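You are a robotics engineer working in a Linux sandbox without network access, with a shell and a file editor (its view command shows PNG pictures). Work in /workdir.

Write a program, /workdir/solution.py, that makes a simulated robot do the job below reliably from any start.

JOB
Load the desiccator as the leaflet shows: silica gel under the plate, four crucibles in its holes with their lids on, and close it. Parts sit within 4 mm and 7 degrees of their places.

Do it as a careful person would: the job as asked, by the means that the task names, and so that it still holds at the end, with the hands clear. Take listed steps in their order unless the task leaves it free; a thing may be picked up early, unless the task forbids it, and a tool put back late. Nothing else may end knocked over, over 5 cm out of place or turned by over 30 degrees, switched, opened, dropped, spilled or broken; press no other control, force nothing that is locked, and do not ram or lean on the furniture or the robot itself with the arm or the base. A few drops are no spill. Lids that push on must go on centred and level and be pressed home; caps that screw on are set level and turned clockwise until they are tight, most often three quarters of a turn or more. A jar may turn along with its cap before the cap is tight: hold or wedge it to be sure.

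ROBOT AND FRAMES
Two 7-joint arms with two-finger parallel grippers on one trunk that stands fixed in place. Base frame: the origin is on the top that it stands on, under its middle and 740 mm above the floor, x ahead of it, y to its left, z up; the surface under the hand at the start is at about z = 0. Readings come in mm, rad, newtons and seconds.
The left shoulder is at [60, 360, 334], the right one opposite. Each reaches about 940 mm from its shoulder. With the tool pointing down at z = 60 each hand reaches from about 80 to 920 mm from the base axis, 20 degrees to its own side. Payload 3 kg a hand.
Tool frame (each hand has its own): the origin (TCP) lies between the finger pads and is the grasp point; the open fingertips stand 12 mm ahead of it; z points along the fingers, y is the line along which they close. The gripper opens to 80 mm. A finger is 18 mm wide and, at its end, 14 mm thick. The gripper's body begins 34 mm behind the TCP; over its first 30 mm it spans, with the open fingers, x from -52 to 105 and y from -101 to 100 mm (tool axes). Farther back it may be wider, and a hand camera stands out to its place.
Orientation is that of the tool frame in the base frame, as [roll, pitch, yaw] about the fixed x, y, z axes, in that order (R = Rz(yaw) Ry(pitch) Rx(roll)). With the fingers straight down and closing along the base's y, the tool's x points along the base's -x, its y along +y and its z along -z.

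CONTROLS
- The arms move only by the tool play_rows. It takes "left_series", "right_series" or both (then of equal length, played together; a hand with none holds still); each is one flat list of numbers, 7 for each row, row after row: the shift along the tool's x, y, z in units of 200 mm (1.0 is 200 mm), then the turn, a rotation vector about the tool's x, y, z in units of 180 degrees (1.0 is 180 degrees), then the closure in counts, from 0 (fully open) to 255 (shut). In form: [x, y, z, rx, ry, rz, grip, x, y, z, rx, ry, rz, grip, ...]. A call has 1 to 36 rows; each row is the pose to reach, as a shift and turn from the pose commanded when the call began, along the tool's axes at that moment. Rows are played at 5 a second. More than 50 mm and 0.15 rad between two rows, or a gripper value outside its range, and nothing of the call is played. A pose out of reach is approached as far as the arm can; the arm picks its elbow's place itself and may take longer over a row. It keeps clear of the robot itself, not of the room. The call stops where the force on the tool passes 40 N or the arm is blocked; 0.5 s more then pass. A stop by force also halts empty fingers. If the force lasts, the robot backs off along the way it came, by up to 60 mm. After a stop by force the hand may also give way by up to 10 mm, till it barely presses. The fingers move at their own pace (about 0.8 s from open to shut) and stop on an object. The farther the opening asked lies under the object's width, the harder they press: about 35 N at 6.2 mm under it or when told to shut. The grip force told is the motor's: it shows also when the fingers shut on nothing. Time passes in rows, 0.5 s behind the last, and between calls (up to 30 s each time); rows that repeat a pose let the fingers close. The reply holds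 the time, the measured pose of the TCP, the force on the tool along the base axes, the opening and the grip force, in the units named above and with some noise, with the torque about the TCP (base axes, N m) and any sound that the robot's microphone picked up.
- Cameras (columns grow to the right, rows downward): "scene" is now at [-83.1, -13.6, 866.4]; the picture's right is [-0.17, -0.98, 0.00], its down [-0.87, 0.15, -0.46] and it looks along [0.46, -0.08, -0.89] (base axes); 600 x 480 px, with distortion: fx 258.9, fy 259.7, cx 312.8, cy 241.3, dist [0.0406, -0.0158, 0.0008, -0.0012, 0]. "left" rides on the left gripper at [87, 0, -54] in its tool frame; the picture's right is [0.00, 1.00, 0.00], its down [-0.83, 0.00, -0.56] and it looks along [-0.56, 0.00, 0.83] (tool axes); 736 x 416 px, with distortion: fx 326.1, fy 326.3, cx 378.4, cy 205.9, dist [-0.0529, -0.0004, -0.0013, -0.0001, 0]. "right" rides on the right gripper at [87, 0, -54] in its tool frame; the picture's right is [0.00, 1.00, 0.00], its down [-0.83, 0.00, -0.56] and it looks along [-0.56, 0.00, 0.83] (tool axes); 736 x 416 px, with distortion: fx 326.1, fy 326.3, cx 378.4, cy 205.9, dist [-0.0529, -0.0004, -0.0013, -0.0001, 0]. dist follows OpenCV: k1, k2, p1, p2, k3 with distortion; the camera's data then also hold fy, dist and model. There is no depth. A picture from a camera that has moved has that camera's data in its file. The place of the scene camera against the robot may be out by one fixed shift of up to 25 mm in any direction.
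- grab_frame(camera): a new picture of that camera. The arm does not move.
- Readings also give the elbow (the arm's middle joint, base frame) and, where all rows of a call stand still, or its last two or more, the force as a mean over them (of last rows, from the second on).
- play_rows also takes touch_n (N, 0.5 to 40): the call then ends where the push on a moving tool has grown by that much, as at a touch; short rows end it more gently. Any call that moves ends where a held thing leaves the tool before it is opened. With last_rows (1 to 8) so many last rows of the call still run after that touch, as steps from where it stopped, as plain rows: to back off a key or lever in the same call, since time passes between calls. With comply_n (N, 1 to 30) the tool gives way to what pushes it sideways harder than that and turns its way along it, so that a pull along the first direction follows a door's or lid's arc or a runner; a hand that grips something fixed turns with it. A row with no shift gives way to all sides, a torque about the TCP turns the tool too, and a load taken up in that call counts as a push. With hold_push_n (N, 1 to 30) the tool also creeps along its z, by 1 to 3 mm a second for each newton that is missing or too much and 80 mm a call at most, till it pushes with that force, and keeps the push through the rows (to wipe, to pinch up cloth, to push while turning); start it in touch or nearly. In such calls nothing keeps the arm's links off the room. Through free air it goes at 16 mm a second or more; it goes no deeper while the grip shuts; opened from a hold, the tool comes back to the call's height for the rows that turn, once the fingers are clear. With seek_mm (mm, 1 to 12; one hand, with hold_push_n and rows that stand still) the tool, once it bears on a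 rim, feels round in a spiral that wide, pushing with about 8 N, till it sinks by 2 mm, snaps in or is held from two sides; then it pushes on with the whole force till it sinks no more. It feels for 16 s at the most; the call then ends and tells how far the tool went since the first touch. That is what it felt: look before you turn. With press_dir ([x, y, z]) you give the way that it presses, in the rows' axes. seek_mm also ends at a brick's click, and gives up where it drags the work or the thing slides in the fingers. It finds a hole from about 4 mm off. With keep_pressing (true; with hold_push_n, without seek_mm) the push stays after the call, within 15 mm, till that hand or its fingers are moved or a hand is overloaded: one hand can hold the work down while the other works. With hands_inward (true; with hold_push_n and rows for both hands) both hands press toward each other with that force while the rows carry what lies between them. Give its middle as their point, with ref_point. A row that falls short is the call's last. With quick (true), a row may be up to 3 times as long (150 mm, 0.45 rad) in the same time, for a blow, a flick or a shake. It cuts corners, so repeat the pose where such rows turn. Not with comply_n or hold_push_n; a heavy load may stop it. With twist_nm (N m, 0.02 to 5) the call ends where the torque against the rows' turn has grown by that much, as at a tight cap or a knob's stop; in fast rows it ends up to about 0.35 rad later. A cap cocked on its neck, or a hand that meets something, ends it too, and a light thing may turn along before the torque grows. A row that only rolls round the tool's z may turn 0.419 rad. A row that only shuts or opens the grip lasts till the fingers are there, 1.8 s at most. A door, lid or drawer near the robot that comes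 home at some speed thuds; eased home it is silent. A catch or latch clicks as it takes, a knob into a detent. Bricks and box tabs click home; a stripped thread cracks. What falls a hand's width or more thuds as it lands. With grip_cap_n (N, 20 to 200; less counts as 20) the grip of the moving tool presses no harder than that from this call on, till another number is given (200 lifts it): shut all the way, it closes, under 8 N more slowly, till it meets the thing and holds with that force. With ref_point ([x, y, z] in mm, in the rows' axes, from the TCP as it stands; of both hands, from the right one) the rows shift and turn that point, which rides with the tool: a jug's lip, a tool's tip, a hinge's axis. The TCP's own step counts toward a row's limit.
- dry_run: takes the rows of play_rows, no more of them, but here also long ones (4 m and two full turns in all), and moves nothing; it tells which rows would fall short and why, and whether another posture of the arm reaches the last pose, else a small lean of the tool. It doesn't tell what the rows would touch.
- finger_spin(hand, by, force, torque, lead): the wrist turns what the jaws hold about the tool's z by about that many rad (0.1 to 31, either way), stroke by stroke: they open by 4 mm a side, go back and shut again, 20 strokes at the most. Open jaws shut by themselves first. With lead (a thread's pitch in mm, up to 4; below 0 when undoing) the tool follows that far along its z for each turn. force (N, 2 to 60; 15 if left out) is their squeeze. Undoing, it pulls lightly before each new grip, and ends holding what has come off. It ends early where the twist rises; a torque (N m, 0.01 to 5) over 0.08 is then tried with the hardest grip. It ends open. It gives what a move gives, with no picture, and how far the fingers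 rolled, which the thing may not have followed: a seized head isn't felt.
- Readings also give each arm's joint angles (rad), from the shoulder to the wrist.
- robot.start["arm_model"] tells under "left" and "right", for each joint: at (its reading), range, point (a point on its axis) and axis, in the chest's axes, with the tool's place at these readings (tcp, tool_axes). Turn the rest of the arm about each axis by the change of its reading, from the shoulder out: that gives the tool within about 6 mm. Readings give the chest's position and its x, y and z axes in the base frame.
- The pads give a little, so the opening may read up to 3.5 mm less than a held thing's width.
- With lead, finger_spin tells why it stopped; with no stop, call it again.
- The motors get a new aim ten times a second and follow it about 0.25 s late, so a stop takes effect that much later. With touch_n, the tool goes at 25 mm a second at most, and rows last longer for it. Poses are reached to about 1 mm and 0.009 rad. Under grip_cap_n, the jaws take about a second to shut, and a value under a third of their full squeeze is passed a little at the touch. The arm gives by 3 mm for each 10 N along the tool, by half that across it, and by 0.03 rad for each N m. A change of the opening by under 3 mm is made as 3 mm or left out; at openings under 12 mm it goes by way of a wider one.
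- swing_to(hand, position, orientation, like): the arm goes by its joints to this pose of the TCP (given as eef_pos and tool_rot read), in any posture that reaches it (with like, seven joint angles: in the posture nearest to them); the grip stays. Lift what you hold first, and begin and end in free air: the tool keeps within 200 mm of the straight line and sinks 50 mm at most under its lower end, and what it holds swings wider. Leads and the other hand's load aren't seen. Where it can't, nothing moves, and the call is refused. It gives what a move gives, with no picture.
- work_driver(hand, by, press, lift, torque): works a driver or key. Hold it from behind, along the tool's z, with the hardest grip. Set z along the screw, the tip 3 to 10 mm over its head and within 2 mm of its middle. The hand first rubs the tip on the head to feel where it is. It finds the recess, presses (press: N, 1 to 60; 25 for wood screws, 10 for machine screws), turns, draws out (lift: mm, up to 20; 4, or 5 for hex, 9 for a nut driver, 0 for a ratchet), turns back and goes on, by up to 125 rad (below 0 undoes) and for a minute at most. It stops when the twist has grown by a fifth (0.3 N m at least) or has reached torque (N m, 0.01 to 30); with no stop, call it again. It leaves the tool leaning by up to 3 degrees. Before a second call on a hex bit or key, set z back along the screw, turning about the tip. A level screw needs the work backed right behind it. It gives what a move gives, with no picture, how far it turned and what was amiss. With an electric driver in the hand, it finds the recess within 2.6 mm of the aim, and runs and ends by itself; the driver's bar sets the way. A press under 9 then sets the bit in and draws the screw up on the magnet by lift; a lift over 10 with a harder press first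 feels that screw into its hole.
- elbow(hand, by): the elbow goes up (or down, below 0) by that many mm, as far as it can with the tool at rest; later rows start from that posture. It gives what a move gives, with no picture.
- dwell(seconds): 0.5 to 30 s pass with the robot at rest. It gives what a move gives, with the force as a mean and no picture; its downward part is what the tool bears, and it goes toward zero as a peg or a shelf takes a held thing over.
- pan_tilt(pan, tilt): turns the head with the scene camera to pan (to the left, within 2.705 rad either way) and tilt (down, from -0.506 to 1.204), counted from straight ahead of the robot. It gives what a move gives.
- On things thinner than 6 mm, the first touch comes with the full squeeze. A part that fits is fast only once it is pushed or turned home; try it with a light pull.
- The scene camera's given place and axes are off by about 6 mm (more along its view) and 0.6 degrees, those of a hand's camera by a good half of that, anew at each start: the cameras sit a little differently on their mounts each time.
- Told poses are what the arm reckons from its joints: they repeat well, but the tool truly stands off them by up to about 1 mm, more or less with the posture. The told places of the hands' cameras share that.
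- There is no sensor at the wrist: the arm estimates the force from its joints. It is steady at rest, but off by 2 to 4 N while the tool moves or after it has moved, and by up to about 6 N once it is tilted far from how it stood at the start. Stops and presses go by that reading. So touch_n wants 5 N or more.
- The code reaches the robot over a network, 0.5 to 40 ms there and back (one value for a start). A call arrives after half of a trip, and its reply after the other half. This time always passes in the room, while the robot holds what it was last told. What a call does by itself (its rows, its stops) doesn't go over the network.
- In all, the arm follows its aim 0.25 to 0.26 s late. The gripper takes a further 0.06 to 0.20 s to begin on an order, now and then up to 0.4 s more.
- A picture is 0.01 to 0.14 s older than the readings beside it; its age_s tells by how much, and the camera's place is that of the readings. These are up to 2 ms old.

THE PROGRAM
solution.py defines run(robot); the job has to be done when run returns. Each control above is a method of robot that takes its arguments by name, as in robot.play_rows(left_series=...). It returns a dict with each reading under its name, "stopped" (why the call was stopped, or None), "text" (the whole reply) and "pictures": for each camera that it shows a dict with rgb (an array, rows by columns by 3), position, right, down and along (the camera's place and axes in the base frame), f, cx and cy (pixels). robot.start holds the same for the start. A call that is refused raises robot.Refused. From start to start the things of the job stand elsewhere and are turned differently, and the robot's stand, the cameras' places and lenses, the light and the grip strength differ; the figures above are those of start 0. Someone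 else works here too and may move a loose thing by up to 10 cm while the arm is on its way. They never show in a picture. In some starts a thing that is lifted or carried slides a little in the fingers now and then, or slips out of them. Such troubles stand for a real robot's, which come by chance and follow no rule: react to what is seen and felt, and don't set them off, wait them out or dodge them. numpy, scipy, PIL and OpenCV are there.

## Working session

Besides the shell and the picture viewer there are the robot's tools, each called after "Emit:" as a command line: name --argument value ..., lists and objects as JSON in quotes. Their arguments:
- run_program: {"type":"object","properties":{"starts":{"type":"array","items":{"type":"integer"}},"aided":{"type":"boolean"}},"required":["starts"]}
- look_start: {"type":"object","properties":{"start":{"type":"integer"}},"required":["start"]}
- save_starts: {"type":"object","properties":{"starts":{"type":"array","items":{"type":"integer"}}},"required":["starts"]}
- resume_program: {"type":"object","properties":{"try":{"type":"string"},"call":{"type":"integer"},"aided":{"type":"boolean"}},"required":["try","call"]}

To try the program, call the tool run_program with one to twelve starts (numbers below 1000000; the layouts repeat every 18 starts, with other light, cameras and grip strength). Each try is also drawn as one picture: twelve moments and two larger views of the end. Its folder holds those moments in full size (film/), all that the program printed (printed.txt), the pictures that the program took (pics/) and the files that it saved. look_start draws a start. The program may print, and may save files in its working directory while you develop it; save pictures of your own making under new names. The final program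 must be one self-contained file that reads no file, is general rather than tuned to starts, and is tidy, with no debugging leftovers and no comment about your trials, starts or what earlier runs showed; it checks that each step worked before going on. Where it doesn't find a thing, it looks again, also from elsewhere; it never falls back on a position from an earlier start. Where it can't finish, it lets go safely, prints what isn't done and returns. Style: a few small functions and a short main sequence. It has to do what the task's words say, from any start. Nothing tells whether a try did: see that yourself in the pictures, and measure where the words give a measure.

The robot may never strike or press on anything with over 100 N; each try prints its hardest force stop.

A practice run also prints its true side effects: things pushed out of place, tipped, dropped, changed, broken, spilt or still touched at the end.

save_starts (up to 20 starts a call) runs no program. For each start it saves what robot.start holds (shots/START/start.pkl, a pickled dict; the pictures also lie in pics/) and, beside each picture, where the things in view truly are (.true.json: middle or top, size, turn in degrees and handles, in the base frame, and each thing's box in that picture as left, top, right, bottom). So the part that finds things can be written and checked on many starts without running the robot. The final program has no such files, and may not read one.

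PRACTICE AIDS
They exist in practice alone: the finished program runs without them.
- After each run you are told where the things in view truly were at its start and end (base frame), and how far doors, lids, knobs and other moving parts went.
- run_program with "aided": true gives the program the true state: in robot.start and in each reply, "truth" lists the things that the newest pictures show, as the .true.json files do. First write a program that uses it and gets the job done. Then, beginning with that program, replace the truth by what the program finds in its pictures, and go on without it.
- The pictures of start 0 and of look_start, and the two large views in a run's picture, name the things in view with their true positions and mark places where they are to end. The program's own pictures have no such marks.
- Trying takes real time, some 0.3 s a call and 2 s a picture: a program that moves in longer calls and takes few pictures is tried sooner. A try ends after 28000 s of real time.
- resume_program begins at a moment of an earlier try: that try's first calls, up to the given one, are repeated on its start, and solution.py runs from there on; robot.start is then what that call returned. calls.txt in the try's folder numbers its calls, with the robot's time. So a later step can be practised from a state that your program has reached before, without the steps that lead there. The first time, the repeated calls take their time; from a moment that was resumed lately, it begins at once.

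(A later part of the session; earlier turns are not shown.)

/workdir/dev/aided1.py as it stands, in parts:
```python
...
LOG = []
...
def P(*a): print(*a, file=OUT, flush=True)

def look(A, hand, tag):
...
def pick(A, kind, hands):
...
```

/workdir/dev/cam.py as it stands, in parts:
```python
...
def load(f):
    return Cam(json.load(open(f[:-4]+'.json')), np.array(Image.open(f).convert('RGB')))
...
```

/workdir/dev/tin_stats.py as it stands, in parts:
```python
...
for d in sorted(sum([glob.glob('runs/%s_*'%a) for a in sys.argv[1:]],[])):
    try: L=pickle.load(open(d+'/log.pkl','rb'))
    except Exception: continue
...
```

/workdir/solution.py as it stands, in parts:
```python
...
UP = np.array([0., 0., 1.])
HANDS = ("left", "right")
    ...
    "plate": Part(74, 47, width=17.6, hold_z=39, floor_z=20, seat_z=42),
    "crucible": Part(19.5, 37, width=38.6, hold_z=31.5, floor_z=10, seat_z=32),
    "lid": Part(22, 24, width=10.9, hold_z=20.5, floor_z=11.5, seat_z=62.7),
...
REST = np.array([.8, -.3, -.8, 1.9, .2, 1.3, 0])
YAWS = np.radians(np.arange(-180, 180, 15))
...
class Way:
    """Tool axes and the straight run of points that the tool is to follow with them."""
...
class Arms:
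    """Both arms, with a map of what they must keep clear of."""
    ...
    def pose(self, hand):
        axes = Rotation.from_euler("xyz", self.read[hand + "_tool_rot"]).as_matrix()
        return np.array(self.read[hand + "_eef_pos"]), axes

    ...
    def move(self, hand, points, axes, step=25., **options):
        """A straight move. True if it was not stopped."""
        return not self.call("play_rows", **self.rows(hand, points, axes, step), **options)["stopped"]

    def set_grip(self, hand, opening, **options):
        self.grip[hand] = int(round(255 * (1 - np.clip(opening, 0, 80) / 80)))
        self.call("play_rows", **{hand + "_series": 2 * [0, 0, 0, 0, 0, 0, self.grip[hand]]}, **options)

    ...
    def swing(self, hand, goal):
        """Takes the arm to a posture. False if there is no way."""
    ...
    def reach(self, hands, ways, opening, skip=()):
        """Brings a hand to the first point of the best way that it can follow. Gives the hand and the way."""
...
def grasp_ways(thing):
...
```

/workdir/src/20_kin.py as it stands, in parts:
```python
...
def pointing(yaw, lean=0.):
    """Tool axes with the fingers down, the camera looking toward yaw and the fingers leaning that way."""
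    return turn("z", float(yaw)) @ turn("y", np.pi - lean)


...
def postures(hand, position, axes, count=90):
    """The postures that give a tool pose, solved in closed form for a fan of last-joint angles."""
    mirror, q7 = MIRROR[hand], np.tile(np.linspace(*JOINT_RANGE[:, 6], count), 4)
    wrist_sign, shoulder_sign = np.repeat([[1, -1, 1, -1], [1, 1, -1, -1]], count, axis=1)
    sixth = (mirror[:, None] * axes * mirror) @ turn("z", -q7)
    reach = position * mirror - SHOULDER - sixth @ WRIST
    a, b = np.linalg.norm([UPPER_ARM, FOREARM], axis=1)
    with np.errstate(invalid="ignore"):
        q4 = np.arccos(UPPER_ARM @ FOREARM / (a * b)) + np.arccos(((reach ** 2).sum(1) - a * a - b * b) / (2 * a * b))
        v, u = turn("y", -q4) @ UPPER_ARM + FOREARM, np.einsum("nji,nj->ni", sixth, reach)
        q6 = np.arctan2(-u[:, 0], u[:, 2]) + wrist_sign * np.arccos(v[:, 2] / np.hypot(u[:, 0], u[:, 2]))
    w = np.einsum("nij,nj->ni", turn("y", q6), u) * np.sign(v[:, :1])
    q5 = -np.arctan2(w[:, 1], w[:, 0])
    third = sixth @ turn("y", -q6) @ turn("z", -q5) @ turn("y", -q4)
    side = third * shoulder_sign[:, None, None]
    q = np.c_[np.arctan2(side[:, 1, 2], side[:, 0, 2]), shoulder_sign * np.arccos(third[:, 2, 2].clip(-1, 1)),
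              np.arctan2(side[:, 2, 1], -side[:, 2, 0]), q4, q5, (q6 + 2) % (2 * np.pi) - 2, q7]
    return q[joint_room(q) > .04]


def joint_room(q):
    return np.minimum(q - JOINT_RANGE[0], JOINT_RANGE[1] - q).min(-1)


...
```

```bash
cd /workdir; python3 - <<'EOF'
p='src/20_kin.py'; s=open(p).read()
s=s.replace("    return q[joint_room(q) > .04]","    return q[(joint_room(q) > .04) & (q[:, 5] > .12)]  # a wrist bent backward cannot be swung back under load")
open(p,'w').write(s)
EOF
cat > dev/exp_tin.py <<'EOF'


import os
def run(robot):
    np.set_printoptions(precision=1, suppress=True, linewidth=170)
    n = int(os.getcwd().split('start')[-1].split('/')[0]) if 'start' in os.getcwd() else 0
    A = Arms(robot)
    for h in HANDS:
        A.grip[h] = 0
        p, axes = A.pose(h); A.move(h, [p[0], p[1], 450], axes, step=40)
    for h in HANDS: A.swing(h, REST)
    A.things = look(A, 'scene', 'scene')
    for t in A.things: t.foot[2] = 0
    bowl, tin = [next(t for t in A.things if t.kind == k) for k in ('bowl', 'tin')]
    hand, way = A.reach({'left': 0, 'right': 3}, [w for w in grasp_ways(tin) if not w.note], 80, [tin]); axes = way.axes
    def where(kind): return next(t for t in look(A, hand, 'x') if t.kind == kind)
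    def grab(z):
        for _ in range(3):
            t = where('tin'); A.move(hand, [*t.foot[:2], 55], axes)
            if np.linalg.norm(where('tin').foot - t.foot) < 2: break
        A.move(hand, [*t.foot[:2], z], axes, step=10); A.move(hand, [*t.foot[:2], z], axes); A.set_grip(hand, 0, grip_cap_n=25)
        return t
    rng = np.random.default_rng(int(robot.start['left_eef_pos'][0] * 10 + robot.start['pictures']['left']['rgb'].sum()))
    for k in range(8):
        z, op = [(22, 70), (27, 70), (22, 61), (27, 61)][k % 4]
        t = grab(z); A.move(hand, [*t.foot[:2], 54], axes, step=10)
        a = where('tin'); A.set_grip(hand, op); A.set_grip(hand, 80); b = where('tin')
        P('bench', z, op, ((b.foot - a.foot) @ axes)[:2], b.t['tilt'])
    z, op = 27, 61
    t = grab(z); A.move(hand, [*t.foot[:2], 150], axes); A.things.remove(tin)
    hand, way = A.reach({hand: 0}, [Way(pointing(y), bowl.foot + np.outer([160, 110, 60], UP)) for y in YAWS], 70, [bowl]); axes = way.axes
    A.move(hand, bowl.foot + 70 * UP, axes); A.move(hand, bowl.foot + 59.7 * UP, axes, step=3, touch_n=6)
    a = where('tin'); A.set_grip(hand, op); A.move(hand, bowl.foot + 170 * UP, axes); b = where('tin')
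    P('bowl', z, op, ((b.foot - a.foot) @ axes)[:2], b.t['tilt'], b.foot - where('bowl').foot)
    hand, foot, lean = pick(A, 'crucible', {'left': 0, 'right': 3})
    hand, way = A.reach({hand: 0}, [Way(pointing(y), bowl.foot + np.outer([170, 110, 60], UP)) for y in YAWS], 70, [bowl]); axes = way.axes
    A.move(hand, b.foot * [1, 1, 0] + 72 * UP, axes); A.move(hand, b.foot * [1, 1, 0] + 50 * UP, axes, step=1.5, touch_n=5)
    p = A.pose(hand)[0]; P('touch', p, 'foot z', p[2] - foot[2], A.read[hand + '_force'], A.read['stopped'], where('crucible').foot)
    for d in (8, 16, 24):
        A.move(hand, p + axes[:, 0] * d - UP * .7, axes, step=2); P('  drag', d, ((where('tin').foot - b.foot) @ axes)[:2], A.read[hand + '_force'], where('crucible').t['tilt'])
    A.move(hand, p + 100 * UP, axes)
    pickle.dump(LOG, open('log.pkl', 'wb'))
EOF
cat src/00*.py src/10*.py src/20*.py src/30*.py dev/aided1.py dev/exp_tin.py | sed 's/width=38.6, hold_z=31.5/width=38.6, hold_z=37/' > solution.py
```

```text
(no output)
```

Emit:
run_program --starts '[1,2,5,10,11,13,14,17]' --aided true

```text
start 1: the program ran to its end; ended at 120 s after 141 calls; force stops 0; side effects: dry crucible0 is still touched; picture: runs/015_start1/film.png
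truly, at the start (base frame, mm): glass desiccator middle [367.0, -38.0, 46.0], turned 97.0 degrees; silica gel tin middle [150.0, 70.0, 12.0], turned 70.0 degrees; porcelain plate middle [463.0, 192.0, 24.0], turned 123.0 degrees; crucible middle [188.0, 157.0, 19.0], turned 2.0 degrees; crucible lid middle [178.0, -99.0, 12.0], turned -138.0 degrees; crucible middle [272.0, 312.0, 19.0], turned -144.0 degrees; crucible lid middle [304.0, -482.0, 12.0], turned -14.0 degrees; crucible middle [481.0, 349.0, 19.0], turned 78.0 degrees; crucible lid middle [198.0, -270.0, 12.0], turned 66.0 degrees; crucible middle [459.0, 417.0, 19.0], turned -11.0 degrees; crucible lid middle [322.0, -263.0, 12.0], turned -85.0 degrees; desiccator lid middle [455.0, -265.0, 38.0], turned 90.0 degrees; leaflet middle [695.0, -118.0, 133.0], turned -86.0 degrees; bottle cap middle [925.0, -492.0, 197.0], turned -102.0 degrees; reagent bottle middle [925.0, -492.0, 139.0], turned -102.0 degrees
truly, at the end (base frame, mm): glass desiccator middle [367.0, -38.0, 46.0], turned 97.0 degrees; silica gel tin middle [389.0, -43.0, 18.0], turned 158.0 degrees; porcelain plate middle [463.0, 192.0, 24.0], turned 123.0 degrees; crucible middle [370.0, -39.0, 146.0], turned 2.0 degrees; crucible lid middle [178.0, -99.0, 12.0], turned -138.0 degrees; crucible middle [272.0, 312.0, 19.0], turned -144.0 degrees; crucible lid middle [304.0, -482.0, 12.0], turned -14.0 degrees; crucible middle [481.0, 349.0, 19.0], turned 78.0 degrees; crucible lid middle [198.0, -270.0, 12.0], turned 66.0 degrees; crucible middle [459.0, 417.0, 19.0], turned -11.0 degrees; crucible lid middle [322.0, -263.0, 12.0], turned -85.0 degrees; desiccator lid middle [455.0, -265.0, 38.0], turned 90.0 degrees; leaflet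 middle [695.0, -118.0, 133.0], turned -86.0 degrees

start 2: the program ran to its end; ended at 117 s after 139 calls; force stops 0; side effects: dry crucible0 is still touched; picture: runs/015_start2/film.png
truly, at the start (base frame, mm): glass desiccator middle [496.0, -159.0, 46.0], turned -68.0 degrees; silica gel tin middle [484.0, 73.0, 12.0], turned -78.0 degrees; porcelain plate middle [258.0, 101.0, 24.0], turned -169.0 degrees; crucible middle [213.0, -77.0, 19.0], turned 138.0 degrees; crucible lid middle [674.0, -97.0, 12.0], turned 159.0 degrees; crucible middle [123.0, 130.0, 19.0], turned 94.0 degrees; crucible lid middle [803.0, 170.0, 12.0], turned -53.0 degrees; crucible middle [125.0, -206.0, 19.0], turned 123.0 degrees; crucible lid middle [777.0, -197.0, 12.0], turned -26.0 degrees; crucible middle [96.0, -107.0, 19.0], turned -120.0 degrees; crucible lid middle [811.0, -44.0, 12.0], turned 173.0 degrees; desiccator lid middle [653.0, 81.0, 38.0], turned 180.0 degrees; leaflet middle [412.0, 353.0, 133.0], turned -3.0 degrees
truly, at the end (base frame, mm): glass desiccator middle [496.0, -159.0, 46.0], turned -68.0 degrees; silica gel tin middle [516.0, -165.0, 18.0], turned 114.0 degrees; porcelain plate middle [258.0, 101.0, 24.0], turned -169.0 degrees; crucible middle [495.0, -160.0, 145.0], turned 138.0 degrees; crucible lid middle [674.0, -97.0, 12.0], turned 159.0 degrees; crucible middle [123.0, 130.0, 19.0], turned 94.0 degrees; crucible lid middle [803.0, 170.0, 12.0], turned -53.0 degrees; crucible middle [125.0, -206.0, 19.0], turned 123.0 degrees; crucible lid middle [777.0, -197.0, 12.0], turned -26.0 degrees; crucible middle [96.0, -107.0, 19.0], turned -120.0 degrees; crucible lid middle [811.0, -44.0, 12.0], turned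 173.0 degrees; desiccator lid middle [653.0, 81.0, 38.0], turned 180.0 degrees

start 5: the program ran to its end; ended at 112 s after 138 calls; force stops 0; side effects: dry crucible0 is still touched; picture: runs/015_start5/film.png
truly, at the start (base frame, mm): glass desiccator middle [349.0, -54.0, 46.0], turned 83.0 degrees; silica gel tin middle [177.0, 140.0, 12.0], turned 71.0 degrees; porcelain plate middle [407.0, 196.0, 24.0], turned 85.0 degrees; crucible middle [206.0, 232.0, 19.0], turned -29.0 degrees; crucible lid middle [521.0, 47.0, 12.0], turned -5.0 degrees; crucible middle [283.0, 132.0, 19.0], turned -6.0 degrees; crucible lid middle [136.0, 6.0, 12.0], turned -77.0 degrees; crucible middle [628.0, 264.0, 19.0], turned 28.0 degrees; crucible lid middle [419.0, -397.0, 12.0], turned -175.0 degrees; crucible middle [219.0, 306.0, 19.0], turned -19.0 degrees; crucible lid middle [126.0, -190.0, 12.0], turned -108.0 degrees; desiccator lid middle [455.0, -265.0, 38.0], turned 90.0 degrees; leaflet middle [690.0, -95.0, 133.0], turned -91.0 degrees
truly, at the end (base frame, mm): glass desiccator middle [349.0, -54.0, 46.0], turned 83.0 degrees; silica gel tin middle [368.0, -59.0, 18.0], turned 113.0 degrees; porcelain plate middle [407.0, 196.0, 24.0], turned 85.0 degrees; crucible middle [351.0, -53.0, 146.0], turned 16.0 degrees; crucible lid middle [521.0, 47.0, 12.0], turned -5.0 degrees; crucible middle [283.0, 132.0, 19.0], turned -6.0 degrees; crucible lid middle [136.0, 6.0, 12.0], turned -77.0 degrees; crucible middle [628.0, 264.0, 19.0], turned 28.0 degrees; crucible lid middle [419.0, -397.0, 12.0], turned -175.0 degrees; crucible middle [219.0, 306.0, 19.0], turned -19.0 degrees; crucible lid middle [126.0, -190.0, 12.0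], turned -108.0 degrees; desiccator lid middle [455.0, -265.0, 38.0], turned 90.0 degrees; leaflet middle [690.0, -95.0, 133.0], turned -91.0 degrees

start 10: the program ran to its end; ended at 121 s after 143 calls; force stops 0; side effects: dry crucible0 is still touched; picture: runs/015_start10/film.png
truly, at the start (base frame, mm): glass desiccator middle [341.0, -103.0, 46.0], turned 96.0 degrees; silica gel tin middle [197.0, 65.0, 12.0], turned -82.0 degrees; porcelain plate middle [396.0, 129.0, 24.0], turned -1.0 degrees; crucible middle [522.0, 141.0, 19.0], turned -49.0 degrees; crucible lid middle [128.0, -173.0, 12.0], turned 152.0 degrees; crucible middle [140.0, 184.0, 19.0], turned -60.0 degrees; crucible lid middle [204.0, -301.0, 12.0], turned -83.0 degrees; crucible middle [257.0, 322.0, 19.0], turned -24.0 degrees; crucible lid middle [324.0, -561.0, 12.0], turned 25.0 degrees; crucible middle [369.0, 300.0, 19.0], turned 91.0 degrees; desiccator lid middle [382.0, -362.0, 38.0], turned 111.0 degrees; leaflet middle [633.0, -199.0, 133.0], turned -85.0 degrees; bottle cap middle [875.0, -592.0, 197.0], turned -102.0 degrees
truly, at the end (base frame, mm): glass desiccator middle [341.0, -103.0, 46.0], turned 96.0 degrees; silica gel tin middle [363.0, -110.0, 18.0], turned -83.0 degrees; porcelain plate middle [396.0, 129.0, 24.0], turned -1.0 degrees; crucible middle [343.0, -103.0, 145.0], turned -49.0 degrees; crucible lid middle [128.0, -173.0, 12.0], turned 152.0 degrees; crucible middle [140.0, 184.0, 19.0], turned -60.0 degrees; crucible lid middle [204.0, -301.0, 12.0], turned -83.0 degrees; crucible middle [257.0, 322.0, 19.0], turned -24.0 degrees; crucible lid middle [324.0, -561.0, 12.0], turned 25.0 degrees; crucible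 middle [369.0, 300.0, 19.0], turned 91.0 degrees; crucible lid middle [219.0, -507.0, 12.0], turned 172.0 degrees; desiccator lid middle [382.0, -362.0, 38.0], turned 111.0 degrees; leaflet middle [633.0, -199.0, 133.0], turned -85.0 degrees

start 11: the program ran to its end; ended at 119 s after 142 calls; force stops 0; side effects: dry crucible0 is still touched; picture: runs/015_start11/film.png
truly, at the start (base frame, mm): glass desiccator middle [345.0, -96.0, 46.0], turned 83.0 degrees; silica gel tin middle [100.0, 142.0, 12.0], turned 41.0 degrees; porcelain plate middle [429.0, 123.0, 24.0], turned 95.0 degrees; crucible middle [543.0, -52.0, 19.0], turned -83.0 degrees; crucible lid middle [168.0, -150.0, 12.0], turned 164.0 degrees; crucible middle [361.0, 258.0, 19.0], turned -60.0 degrees; crucible lid middle [283.0, -314.0, 12.0], turned 126.0 degrees; crucible middle [524.0, 310.0, 19.0], turned -97.0 degrees; crucible lid middle [237.0, -509.0, 12.0], turned -2.0 degrees; crucible middle [264.0, 74.0, 19.0], turned 102.0 degrees; crucible lid middle [208.0, -356.0, 12.0], turned 104.0 degrees; desiccator lid middle [455.0, -322.0, 38.0], turned 90.0 degrees; leaflet middle [702.0, -81.0, 133.0], turned -91.0 degrees
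truly, at the end (base frame, mm): glass desiccator middle [345.0, -96.0, 46.0], turned 83.0 degrees; silica gel tin middle [364.0, -100.0, 18.0], turned 104.0 degrees; porcelain plate middle [429.0, 123.0, 24.0], turned 95.0 degrees; crucible middle [345.0, -97.0, 145.0], turned 112.0 degrees; crucible lid middle [168.0, -150.0, 12.0], turned 164.0 degrees; crucible middle [361.0, 258.0, 19.0], turned -60.0 degrees; crucible lid middle [283.0, -314.0, 12.0], turned 126.0 degrees; crucible middle [524.0, 310.0, 19.0], turned -97.0 degrees; crucible lid middle [237.0, -509.0, 12.0], turned -2.0 degrees; crucible middle [264.0, 74.0, 19.0], turned 102.0 degrees; crucible lid middle [208.0, -356.0, 12.0], turned 104.0 degrees; desiccator lid middle [455.0, -322.0, 38.0], turned 90.0 degrees; leaflet middle [702.0, -81.0, 133.0], turned -91.0 degrees

start 13: the program ran to its end; ended at 110 s after 138 calls; force stops 0; side effects: dry crucible0 is still touched; picture: runs/015_start13/film.png
truly, at the start (base frame, mm): glass desiccator middle [390.0, -39.0, 46.0], turned 94.0 degrees; silica gel tin middle [352.0, 331.0, 12.0], turned 19.0 degrees; porcelain plate middle [468.0, 185.0, 24.0], turned 106.0 degrees; crucible middle [268.0, 209.0, 19.0], turned 100.0 degrees; crucible lid middle [372.0, -455.0, 12.0], turned 20.0 degrees; crucible middle [92.0, 92.0, 19.0], turned 122.0 degrees; crucible lid middle [256.0, -210.0, 12.0], turned -48.0 degrees; crucible middle [472.0, 328.0, 19.0], turned 112.0 degrees; crucible lid middle [183.0, -22.0, 12.0], turned -9.0 degrees; crucible middle [369.0, 436.0, 19.0], turned -33.0 degrees; crucible lid middle [162.0, -274.0, 12.0], turned -28.0 degrees; desiccator lid middle [419.0, -253.0, 38.0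], turned -89.0 degrees; leaflet middle [706.0, 69.0, 133.0], turned -96.0 degrees
truly, at the end (base frame, mm): glass desiccator middle [390.0, -39.0, 46.0], turned 94.0 degrees; silica gel tin middle [410.0, -44.0, 18.0], turned 130.0 degrees; porcelain plate middle [468.0, 185.0, 24.0], turned 106.0 degrees; crucible middle [390.0, -40.0, 146.0], turned 100.0 degrees; crucible lid middle [372.0, -455.0, 12.0], turned 20.0 degrees; crucible middle [92.0, 92.0, 19.0], turned 122.0 degrees; crucible lid middle [256.0, -210.0, 12.0], turned -48.0 degrees; crucible middle [472.0, 328.0, 19.0], turned 112.0 degrees; crucible lid middle [183.0, -22.0, 12.0], turned -9.0 degrees; crucible middle [369.0, 436.0, 19.0], turned -33.0 degrees; crucible lid middle [162.0, -274.0, 12.0], turned -28.0 degrees; desiccator lid middle [419.0, -253.0, 38.0], turned -89.0 degrees; leaflet middle [706.0, 69.0, 133.0], turned -96.0 degrees

start 14: the program ran to its end; ended at 127 s after 144 calls; force stops 0; side effects: dry crucible0 is still touched; picture: runs/015_start14/film.png
truly, at the start (base frame, mm): glass desiccator middle [370.0, -154.0, 46.0], turned 5.0 degrees; silica gel tin middle [141.0, 63.0, 12.0], turned -46.0 degrees; porcelain plate middle [468.0, 117.0, 24.0], turned 127.0 degrees; crucible middle [505.0, 322.0, 19.0], turned -126.0 degrees; crucible middle [203.0, -39.0, 19.0], turned 69.0 degrees; crucible lid middle [190.0, -136.0, 12.0], turned 99.0 degrees; crucible middle [230.0, 142.0, 19.0], turned -153.0 degrees; crucible lid middle [158.0, -230.0, 12.0], turned -64.0 degrees; crucible middle [262.0, 39.0, 19.0], turned -34.0 degrees; crucible lid middle [257.0, -511.0, 12.0], turned -90.0 degrees; desiccator lid middle [410.0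, -406.0, 38.0], turned 93.0 degrees; leaflet middle [697.0, -116.0, 133.0], turned -91.0 degrees
truly, at the end (base frame, mm): glass desiccator middle [370.0, -154.0, 46.0], turned 5.0 degrees; silica gel tin middle [377.0, -158.0, 18.0], turned -60.0 degrees; porcelain plate middle [468.0, 117.0, 24.0], turned 127.0 degrees; crucible middle [359.0, -150.0, 146.0], turned 14.0 degrees; crucible lid middle [189.0, -438.0, 12.0], turned 152.0 degrees; crucible middle [203.0, -39.0, 19.0], turned 69.0 degrees; crucible lid middle [190.0, -136.0, 12.0], turned 99.0 degrees; crucible middle [230.0, 142.0, 19.0], turned -153.0 degrees; crucible lid middle [158.0, -230.0, 12.0], turned -64.0 degrees; crucible middle [262.0, 39.0, 19.0], turned -34.0 degrees; crucible lid middle [257.0, -511.0, 12.0], turned -90.0 degrees; desiccator lid middle [410.0, -406.0, 38.0], turned 93.0 degrees; leaflet middle [697.0, -116.0, 133.0], turned -91.0 degrees

start 17: the program ran to its end; ended at 126 s after 143 calls; force stops 0; side effects: dry crucible3 is still touched; picture: runs/015_start17/film.png
truly, at the start (base frame, mm): glass desiccator middle [358.0, -78.0, 46.0], turned -13.0 degrees; silica gel tin middle [148.0, 134.0, 12.0], turned -87.0 degrees; porcelain plate middle [500.0, 209.0, 24.0], turned -92.0 degrees; crucible middle [350.0, 434.0, 19.0], turned 79.0 degrees; crucible lid middle [85.0, -210.0, 12.0], turned 30.0 degrees; crucible middle [315.0, 353.0, 19.0], turned -3.0 degrees; crucible lid middle [525.0, -55.0, 12.0], turned -51.0 degrees; crucible middle [194.0, 274.0, 19.0], turned 164.0 degrees; crucible lid middle [135.0, -119.0, 12.0], turned -87.0 degrees; crucible middle [588.0, 379.0, 19.0], turned 139.0 degrees; crucible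 lid middle [348.0, -467.0, 12.0], turned -148.0 degrees; desiccator lid middle [555.0, -445.0, 38.0], turned -180.0 degrees; leaflet middle [706.0, 26.0, 133.0], turned -94.0 degrees
truly, at the end (base frame, mm): glass desiccator middle [358.0, -78.0, 46.0], turned -13.0 degrees; silica gel tin middle [378.0, -89.0, 18.0], turned -94.0 degrees; porcelain plate middle [500.0, 209.0, 24.0], turned -92.0 degrees; crucible middle [350.0, 434.0, 19.0], turned 79.0 degrees; crucible lid middle [85.0, -210.0, 12.0], turned 30.0 degrees; crucible middle [315.0, 353.0, 19.0], turned -3.0 degrees; crucible middle [194.0, 274.0, 19.0], turned 164.0 degrees; crucible lid middle [135.0, -119.0, 12.0], turned -87.0 degrees; crucible middle [360.0, -86.0, 146.0], turned 139.0 degrees; crucible lid middle [348.0, -467.0, 12.0], turned -148.0 degrees; desiccator lid middle [555.0, -445.0, 38.0], turned -180.0 degrees; leaflet middle [706.0, 26.0, 133.0], turned -94.0 degrees
```

```bash
cd /workdir; cat runs/015_*/out.txt | grep '^bench' | sort | awk '{k=$2" "$3; $1=$2=$3=""; a[k]=a[k] $0} END{for(k in a) print k":"a[k]}' | tr -s ' '; cat runs/015_*/out.txt | grep -v '^bench' | cut -c1-150
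```

```text
22 70: [ 6.9 -22. ] 0 [ 0.4 -1.4] 0 [ 1.5 -2.6] 0 [ 4. -6.9] 0 [ 6.6 -2.6] 0 [ 7.8 -4.5] 0 [-0.1 7.3] 0 [-1. 3.9] 0 [-2.1 -7.7] 0 [-2.9 0.8] 0 [-8.1 -3. ] 0 [0. 0.] 0 [0. 0.] 0 [0. 1.] 0 [4.9 6.4] 0 [8.1 3. ] 0
22 61: [ 0.3 -4.5] 0 [ 0.4 -1.4] 0 [ 0.4 -6.3] 0 [ 0.9 -0.5] 0 [ 2.8 -4.9] 0 [ 3. -7.5] 0 [ 8.2 -0.1] 0 [-0.3 -1. ] 0 [-0.5 -1.9] 0 [-1. -0.] 0 [-1. -0.] 0 [-1.4 -0.4] 0 [-4. -1.1] 0 [0. 0.] 0 [6.1 3.5] 0 [8.4 3.3] 0
27 70: [ 0. -2.] 0 [ 0.4 -1.4] 0 [ 4.1 -4.2] 0 [ 4.8 -1.3] 0 [ 5. -1.] 0 [-0.3 1. ] 0 [-0.8 5.3] 0 [-3.7 -2.5] 0 [-4.2 4.7] 0 [-6.7 0.4] 0 [0. 0.] 0 [0. 0.] 0 [0. 0.] 0 [1.2 0.7] 0 [3.2 0.2] 0 [8.5 0.8] 0
27 61: [ 1.5 -5.5] 0 [ 2.9 -0.8] 0 [ 5.8 -1.6] 0 [ 6.6 -2.6] 0 [-0.7 -1.2] 0 [-1.9 0.5] 0 [-21.7 -12.5] 0 [-6.3 -0.4] 0 [-6.8 -1.8] 0 [-7. 0.8] 0 [-7.3 -0.1] 0 [0. 0.] 0 [0. 0.] 0 [0. 7.] 0 [0.4 6.7] 0 [1. 6.3] 0
bowl 27 61 [1.2 0.7] 0 [ 2.  -1.   6.5]
 crucible [188. 157.] r l0 w38.5>38.5  t109
touch [369.2 -38.3  69.8] foot z 29.099999999999994 [-1.7, 0.8, 1.7] stopped in row 4 (right hand): the force on the tool changed by as much as was as
  drag 8 [ 3.9 -1. ] [-2.2, 1.0, 4.5] 0
  drag 16 [12.1 -1.2] [-1.6, 0.0, 5.1] 0
  drag 24 [20.4 -1.3] [-1.8, 1.2, 5.6] 0
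bowl 27 61 [ 1.  -0.3] 0 [ 2.  -1.   6.5]
 crucible [522. 141.] l l0 w38.0>38.0  t110
touch [ 343.4 -104.6   68.9] foot z 28.900000000000006 [2.2, -1.8, 0.3] stopped in row 4 (left hand): the force on the tool changed by as much as was 
  drag 8 [4.4 0.9] [1.4, -0.6, 3.5] 0
  drag 16 [11.4  0.1] [0.6, 0.7, 4.4] 0
  drag 24 [20.9  0.6] [0.4, -1.9, 5.4] 0
bowl 27 61 [ 1.  -0.3] 0 [0.  0.  6.5]
 crucible [543. -52.] l l0 w38.2>38.2  t105
touch [344.5 -95.7  68.4] foot z 28.60000000000001 [-0.8, -0.8, 3.5] stopped in row 5 (left hand): the force on the tool changed by as much as was ask
  drag 8 [4.4 0.9] [-2.4, 0.3, 5.0] 0
  drag 16 [11.7  1. ] [-2.0, 0.3, 5.7] 0
  drag 24 [19.6 -0.1] [-2.5, 0.0, 7.5] 0
bowl 27 61 [1.5 1.7] 0 [ 1.  -1.   6.5]
 crucible [268. 209.] r l0 w38.1>38.1  t100
touch [391.  -39.2  69.8] foot z 29.0 [0.0, -2.6, 1.7] stopped in row 4 (right hand): the force on the tool changed by as much as was asked; the comma
  drag 8 [ 3.9 -1. ] [-0.8, -2.6, 4.0] 2
  drag 16 [11.8 -2.1] [-1.2, -1.3, 3.6] 2
  drag 24 [19.4 -1.1] [-1.0, 0.4, 7.5] 2
bowl 27 61 [-10.2   0.7] 0 [-11.    3.    6.5]
 crucible [505. 322.] l l0 w38.2>38.2  t112
touch [ 359.1 -150.9   68.7] foot z 29.200000000000003 [-1.5, 0.3, 0.3] stopped in row 5 (left hand): the force on the tool changed by as much as was 
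  drag 8 [4.4 0.9] [-1.2, 0.8, 4.4] 0
  drag 16 [12.9  1.7] [-1.6, 1.8, 4.5] 1
  drag 24 [19.2  2.1] [-1.3, 0.9, 4.6] 0
bowl 27 61 [3.7 6.2] 0 [ 1.  -7.   6.5]
 crucible [588. 379.] l l0 w38.1>38.1  t112
touch [359.8 -85.8  69. ] foot z 28.9 [-2.1, 0.3, 2.4] stopped in row 5 (left hand): the force on the tool changed by as much as was asked; the comman
  drag 8 [4.4 0.9] [-2.2, 1.2, 4.2] 0
  drag 16 [13.3 -0.5] [-2.0, 1.2, 2.2] 0
  drag 24 [19.4 -1.1] [-2.3, 1.5, 7.3] 0
bowl 27 61 [0.3 1. ] 0 [-1.   0.   6.5]
 crucible [213. -77.] l l0 w37.6>37.6  t106
touch [ 495.4 -159.7   69.3] foot z 29.099999999999994 [-1.1, 1.4, 1.5] stopped in row 5 (left hand): the force on the tool changed by as much as was 
  drag 8 [6.6 1.3] [-2.1, 0.7, 2.1] 0
  drag 16 [14.3 -0.7] [-3.5, 0.8, 2.9] 0
  drag 24 [21.8  0.4] [-1.7, 2.5, 5.4] 0
bowl 27 61 [-0.3 -1. ] 0 [1.  1.  6.5]
 crucible [206. 232.] r l0 w37.7>37.7  t100
touch [350.3 -52.4  69.6] foot z 29.199999999999996 [0.6, 0.0, -0.2] stopped in row 5 (right hand): the force on the tool changed by as much as was as
  drag 8 [ 4.1 -0.1] [-0.5, -0.5, 2.2] 0
  drag 16 [11.7  1. ] [-0.8, -0.2, 2.9] 0
  drag 24 [18.9  1.1] [-0.6, -0.1, 6.0] 0
```

```bash
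cd /workdir; cat > dev/data.py <<'EOF'
import pickle,glob,os,numpy as np,cv2
KIND={'glass desiccator':'bowl','silica gel tin':'tin','porcelain plate':'plate','crucible':'crucible','crucible lid':'lid','desiccator lid':'cover','leaflet':'leaflet'}
def runs(*ids):
    return sorted(sum([glob.glob('/workdir/runs/%s_*'%i) for i in ids],[]),key=lambda d:(d.split('/')[-1][:3],int(d.split('start')[-1])))
def log(d):
    L=pickle.load(open(d+'/log.pkl','rb'))
    fs=sorted((f for f in glob.glob(d+'/pics/*.png') if not os.path.basename(f).startswith('000')),key=lambda f:int(os.path.basename(f).split('_')[0]))
    assert len(fs)==len(L),(d,len(fs),len(L))
    for l,f in zip(L,fs): l['file']=f; l.pop('png',None)
    return L
def pic(l):
    return dict(l['pic'],rgb=cv2.imread(l['file'])[...,::-1].copy())
def sheet(ims,cols,out='/tmp/a.png',scale=1.,labels=None):
    ims=[cv2.resize(i,None,fx=scale,fy=scale,interpolation=cv2.INTER_AREA if scale<1 else cv2.INTER_CUBIC) if scale!=1 else i.copy() for i in ims]
    h=max(i.shape[0] for i in ims); w=max(i.shape[1] for i in ims)
    M=np.zeros((h*((len(ims)+cols-1)//cols),w*cols,3),np.uint8)
    for k,i in enumerate(ims):
        if i.ndim==2: i=np.dstack([i]*3)
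        i=np.ascontiguousarray(i)
        if labels: cv2.putText(i,str(labels[k]),(2,11),0,.38,(255,255,0),1)
        M[k//cols*h:k//cols*h+i.shape[0],k%cols*w:k%cols*w+i.shape[1]]=i
    cv2.imwrite(out,M[...,::-1])
EOF
python3 - <<'EOF'
import sys; sys.path.insert(0,'dev')
from data import *
ims=[];lab=[]
for d in ('runs/014_start2','runs/014_start9'):
    L=log(d)
    for l in L[1:7]: ims.append(pic(l)['rgb']); lab.append(d[5:]+l['hand'])
sheet(ims,3,scale=.9,labels=lab)
EOF
```

```text
(no output)
```

View /tmp/a.png

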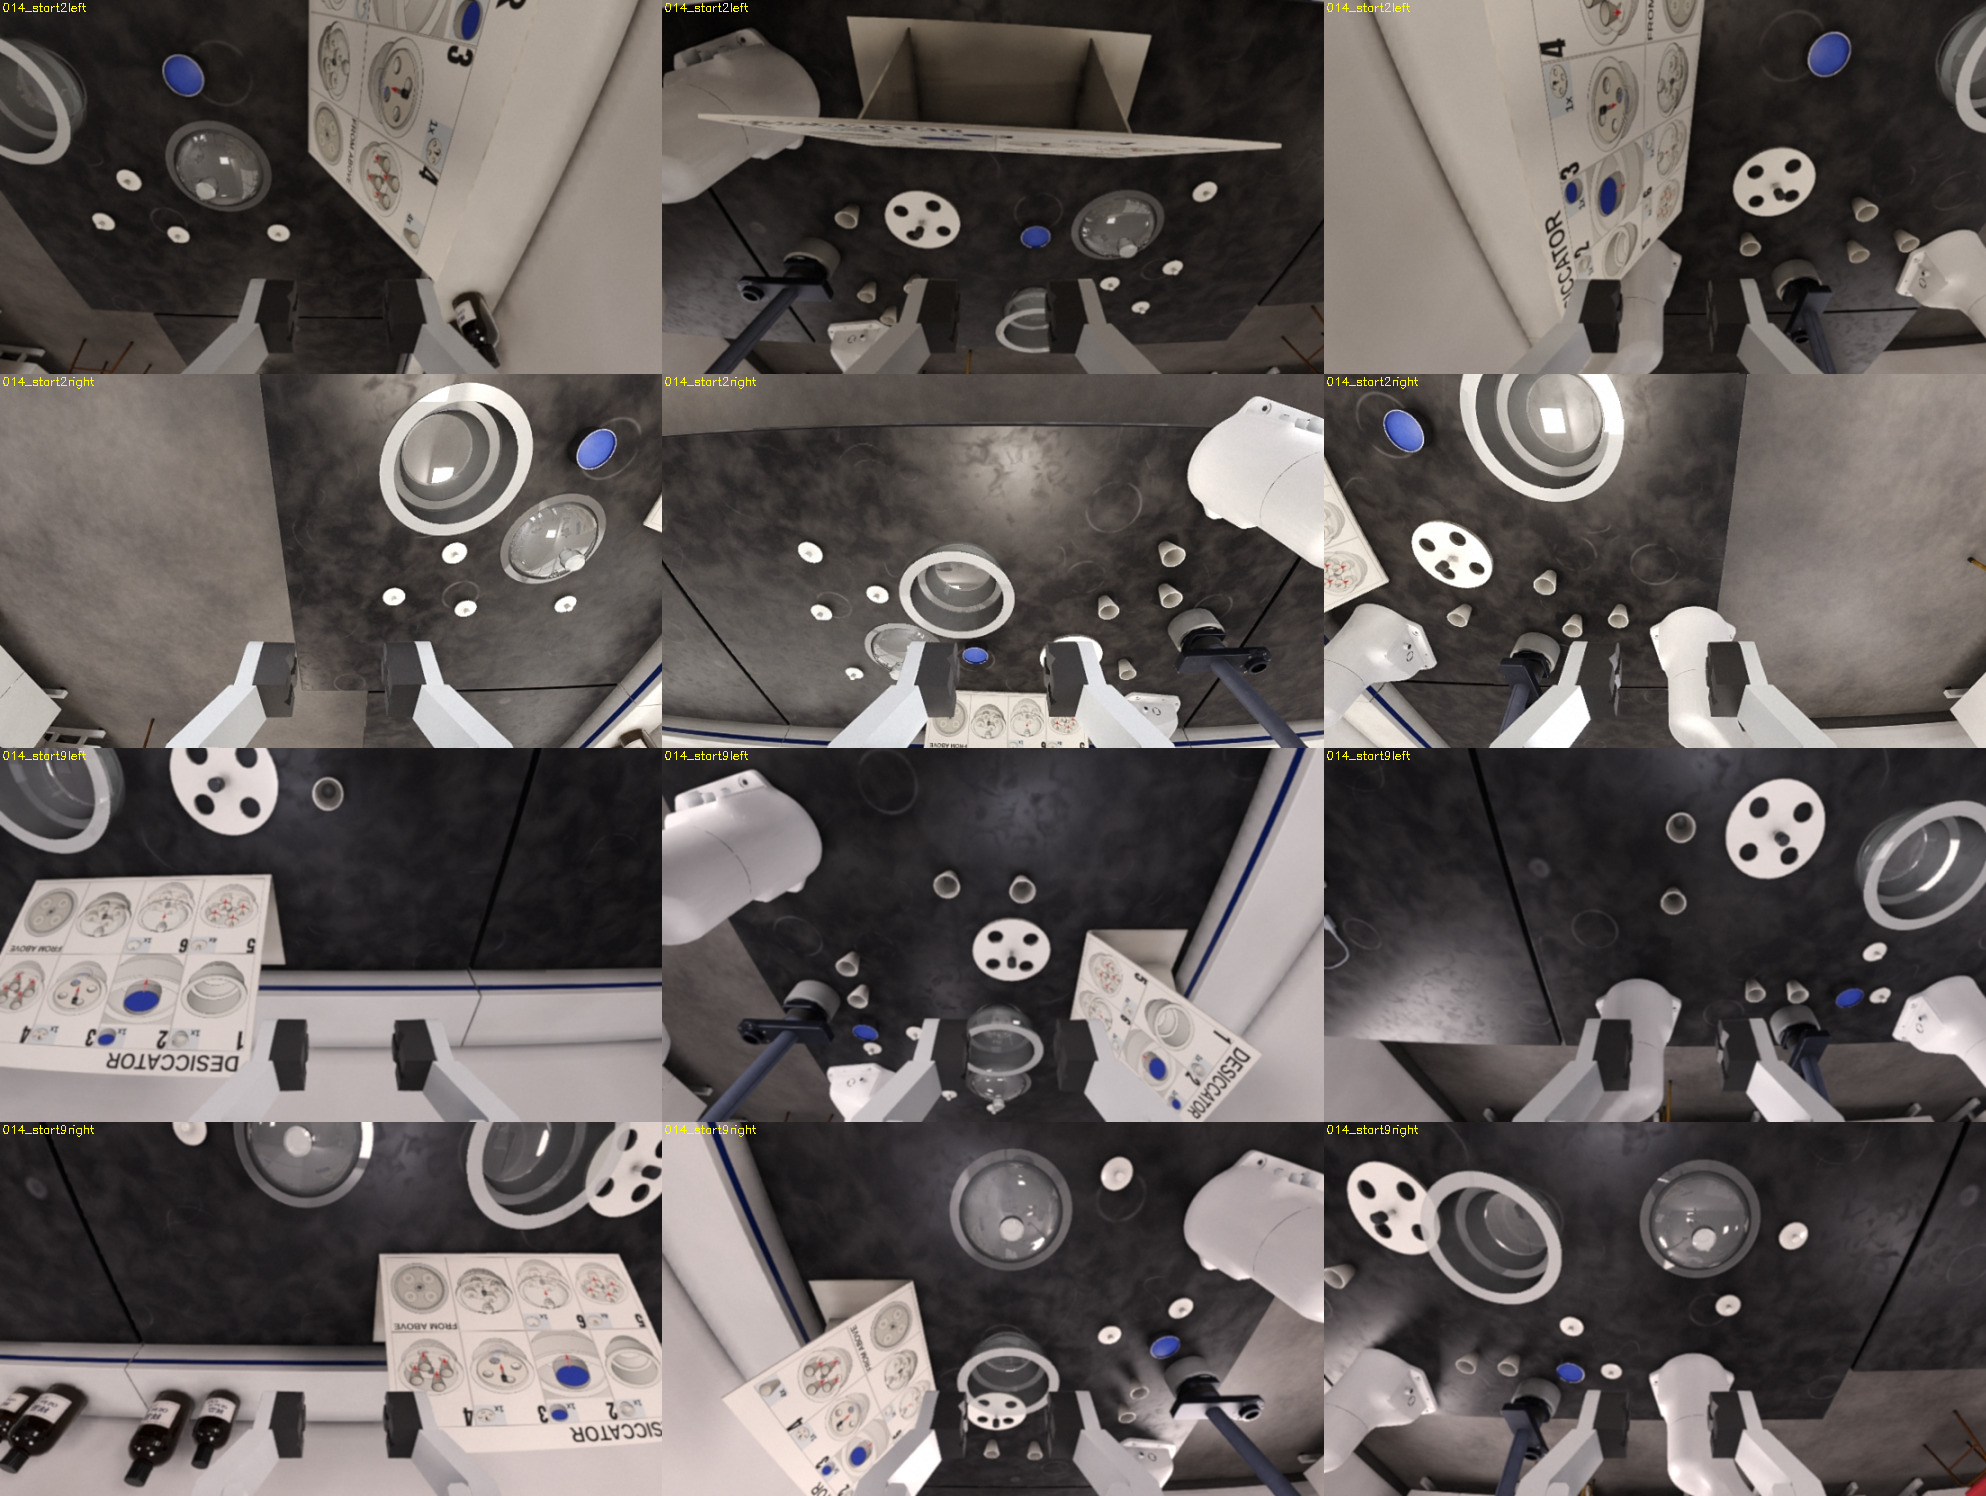

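```bash
cd /workdir; python3 - <<'EOF'
import sys; sys.path.insert(0,'dev')
from data import *
ims=[];lab=[]
L=log('runs/014_start9')
want=['calib','high tin','low tin','inspect tin','check tin','low plate','inspect plate','check plate','low crucible','open crucible','inspect crucible','near crucible']
for w in want:
    l=[l for l in L if l['tag']==w][-1]; ims.append(pic(l)['rgb']); lab.append(w)
sheet(ims,3,scale=.9,labels=lab)
ims=[];lab=[]
L=log('runs/014_start10')
want=['check crucible','low lid','open lid','shut lid','inspect lid','near lid','check lid','high cover','low cover','shut cover','near cover','check cover']
for w in want:
    l=[l for l in L if l['tag']==w][-1]; ims.append(pic(l)['rgb']); lab.append(w)
sheet(ims,3,scale=.9,labels=lab,out='/tmp/b.png')
EOF
```

```text
(no output)
```

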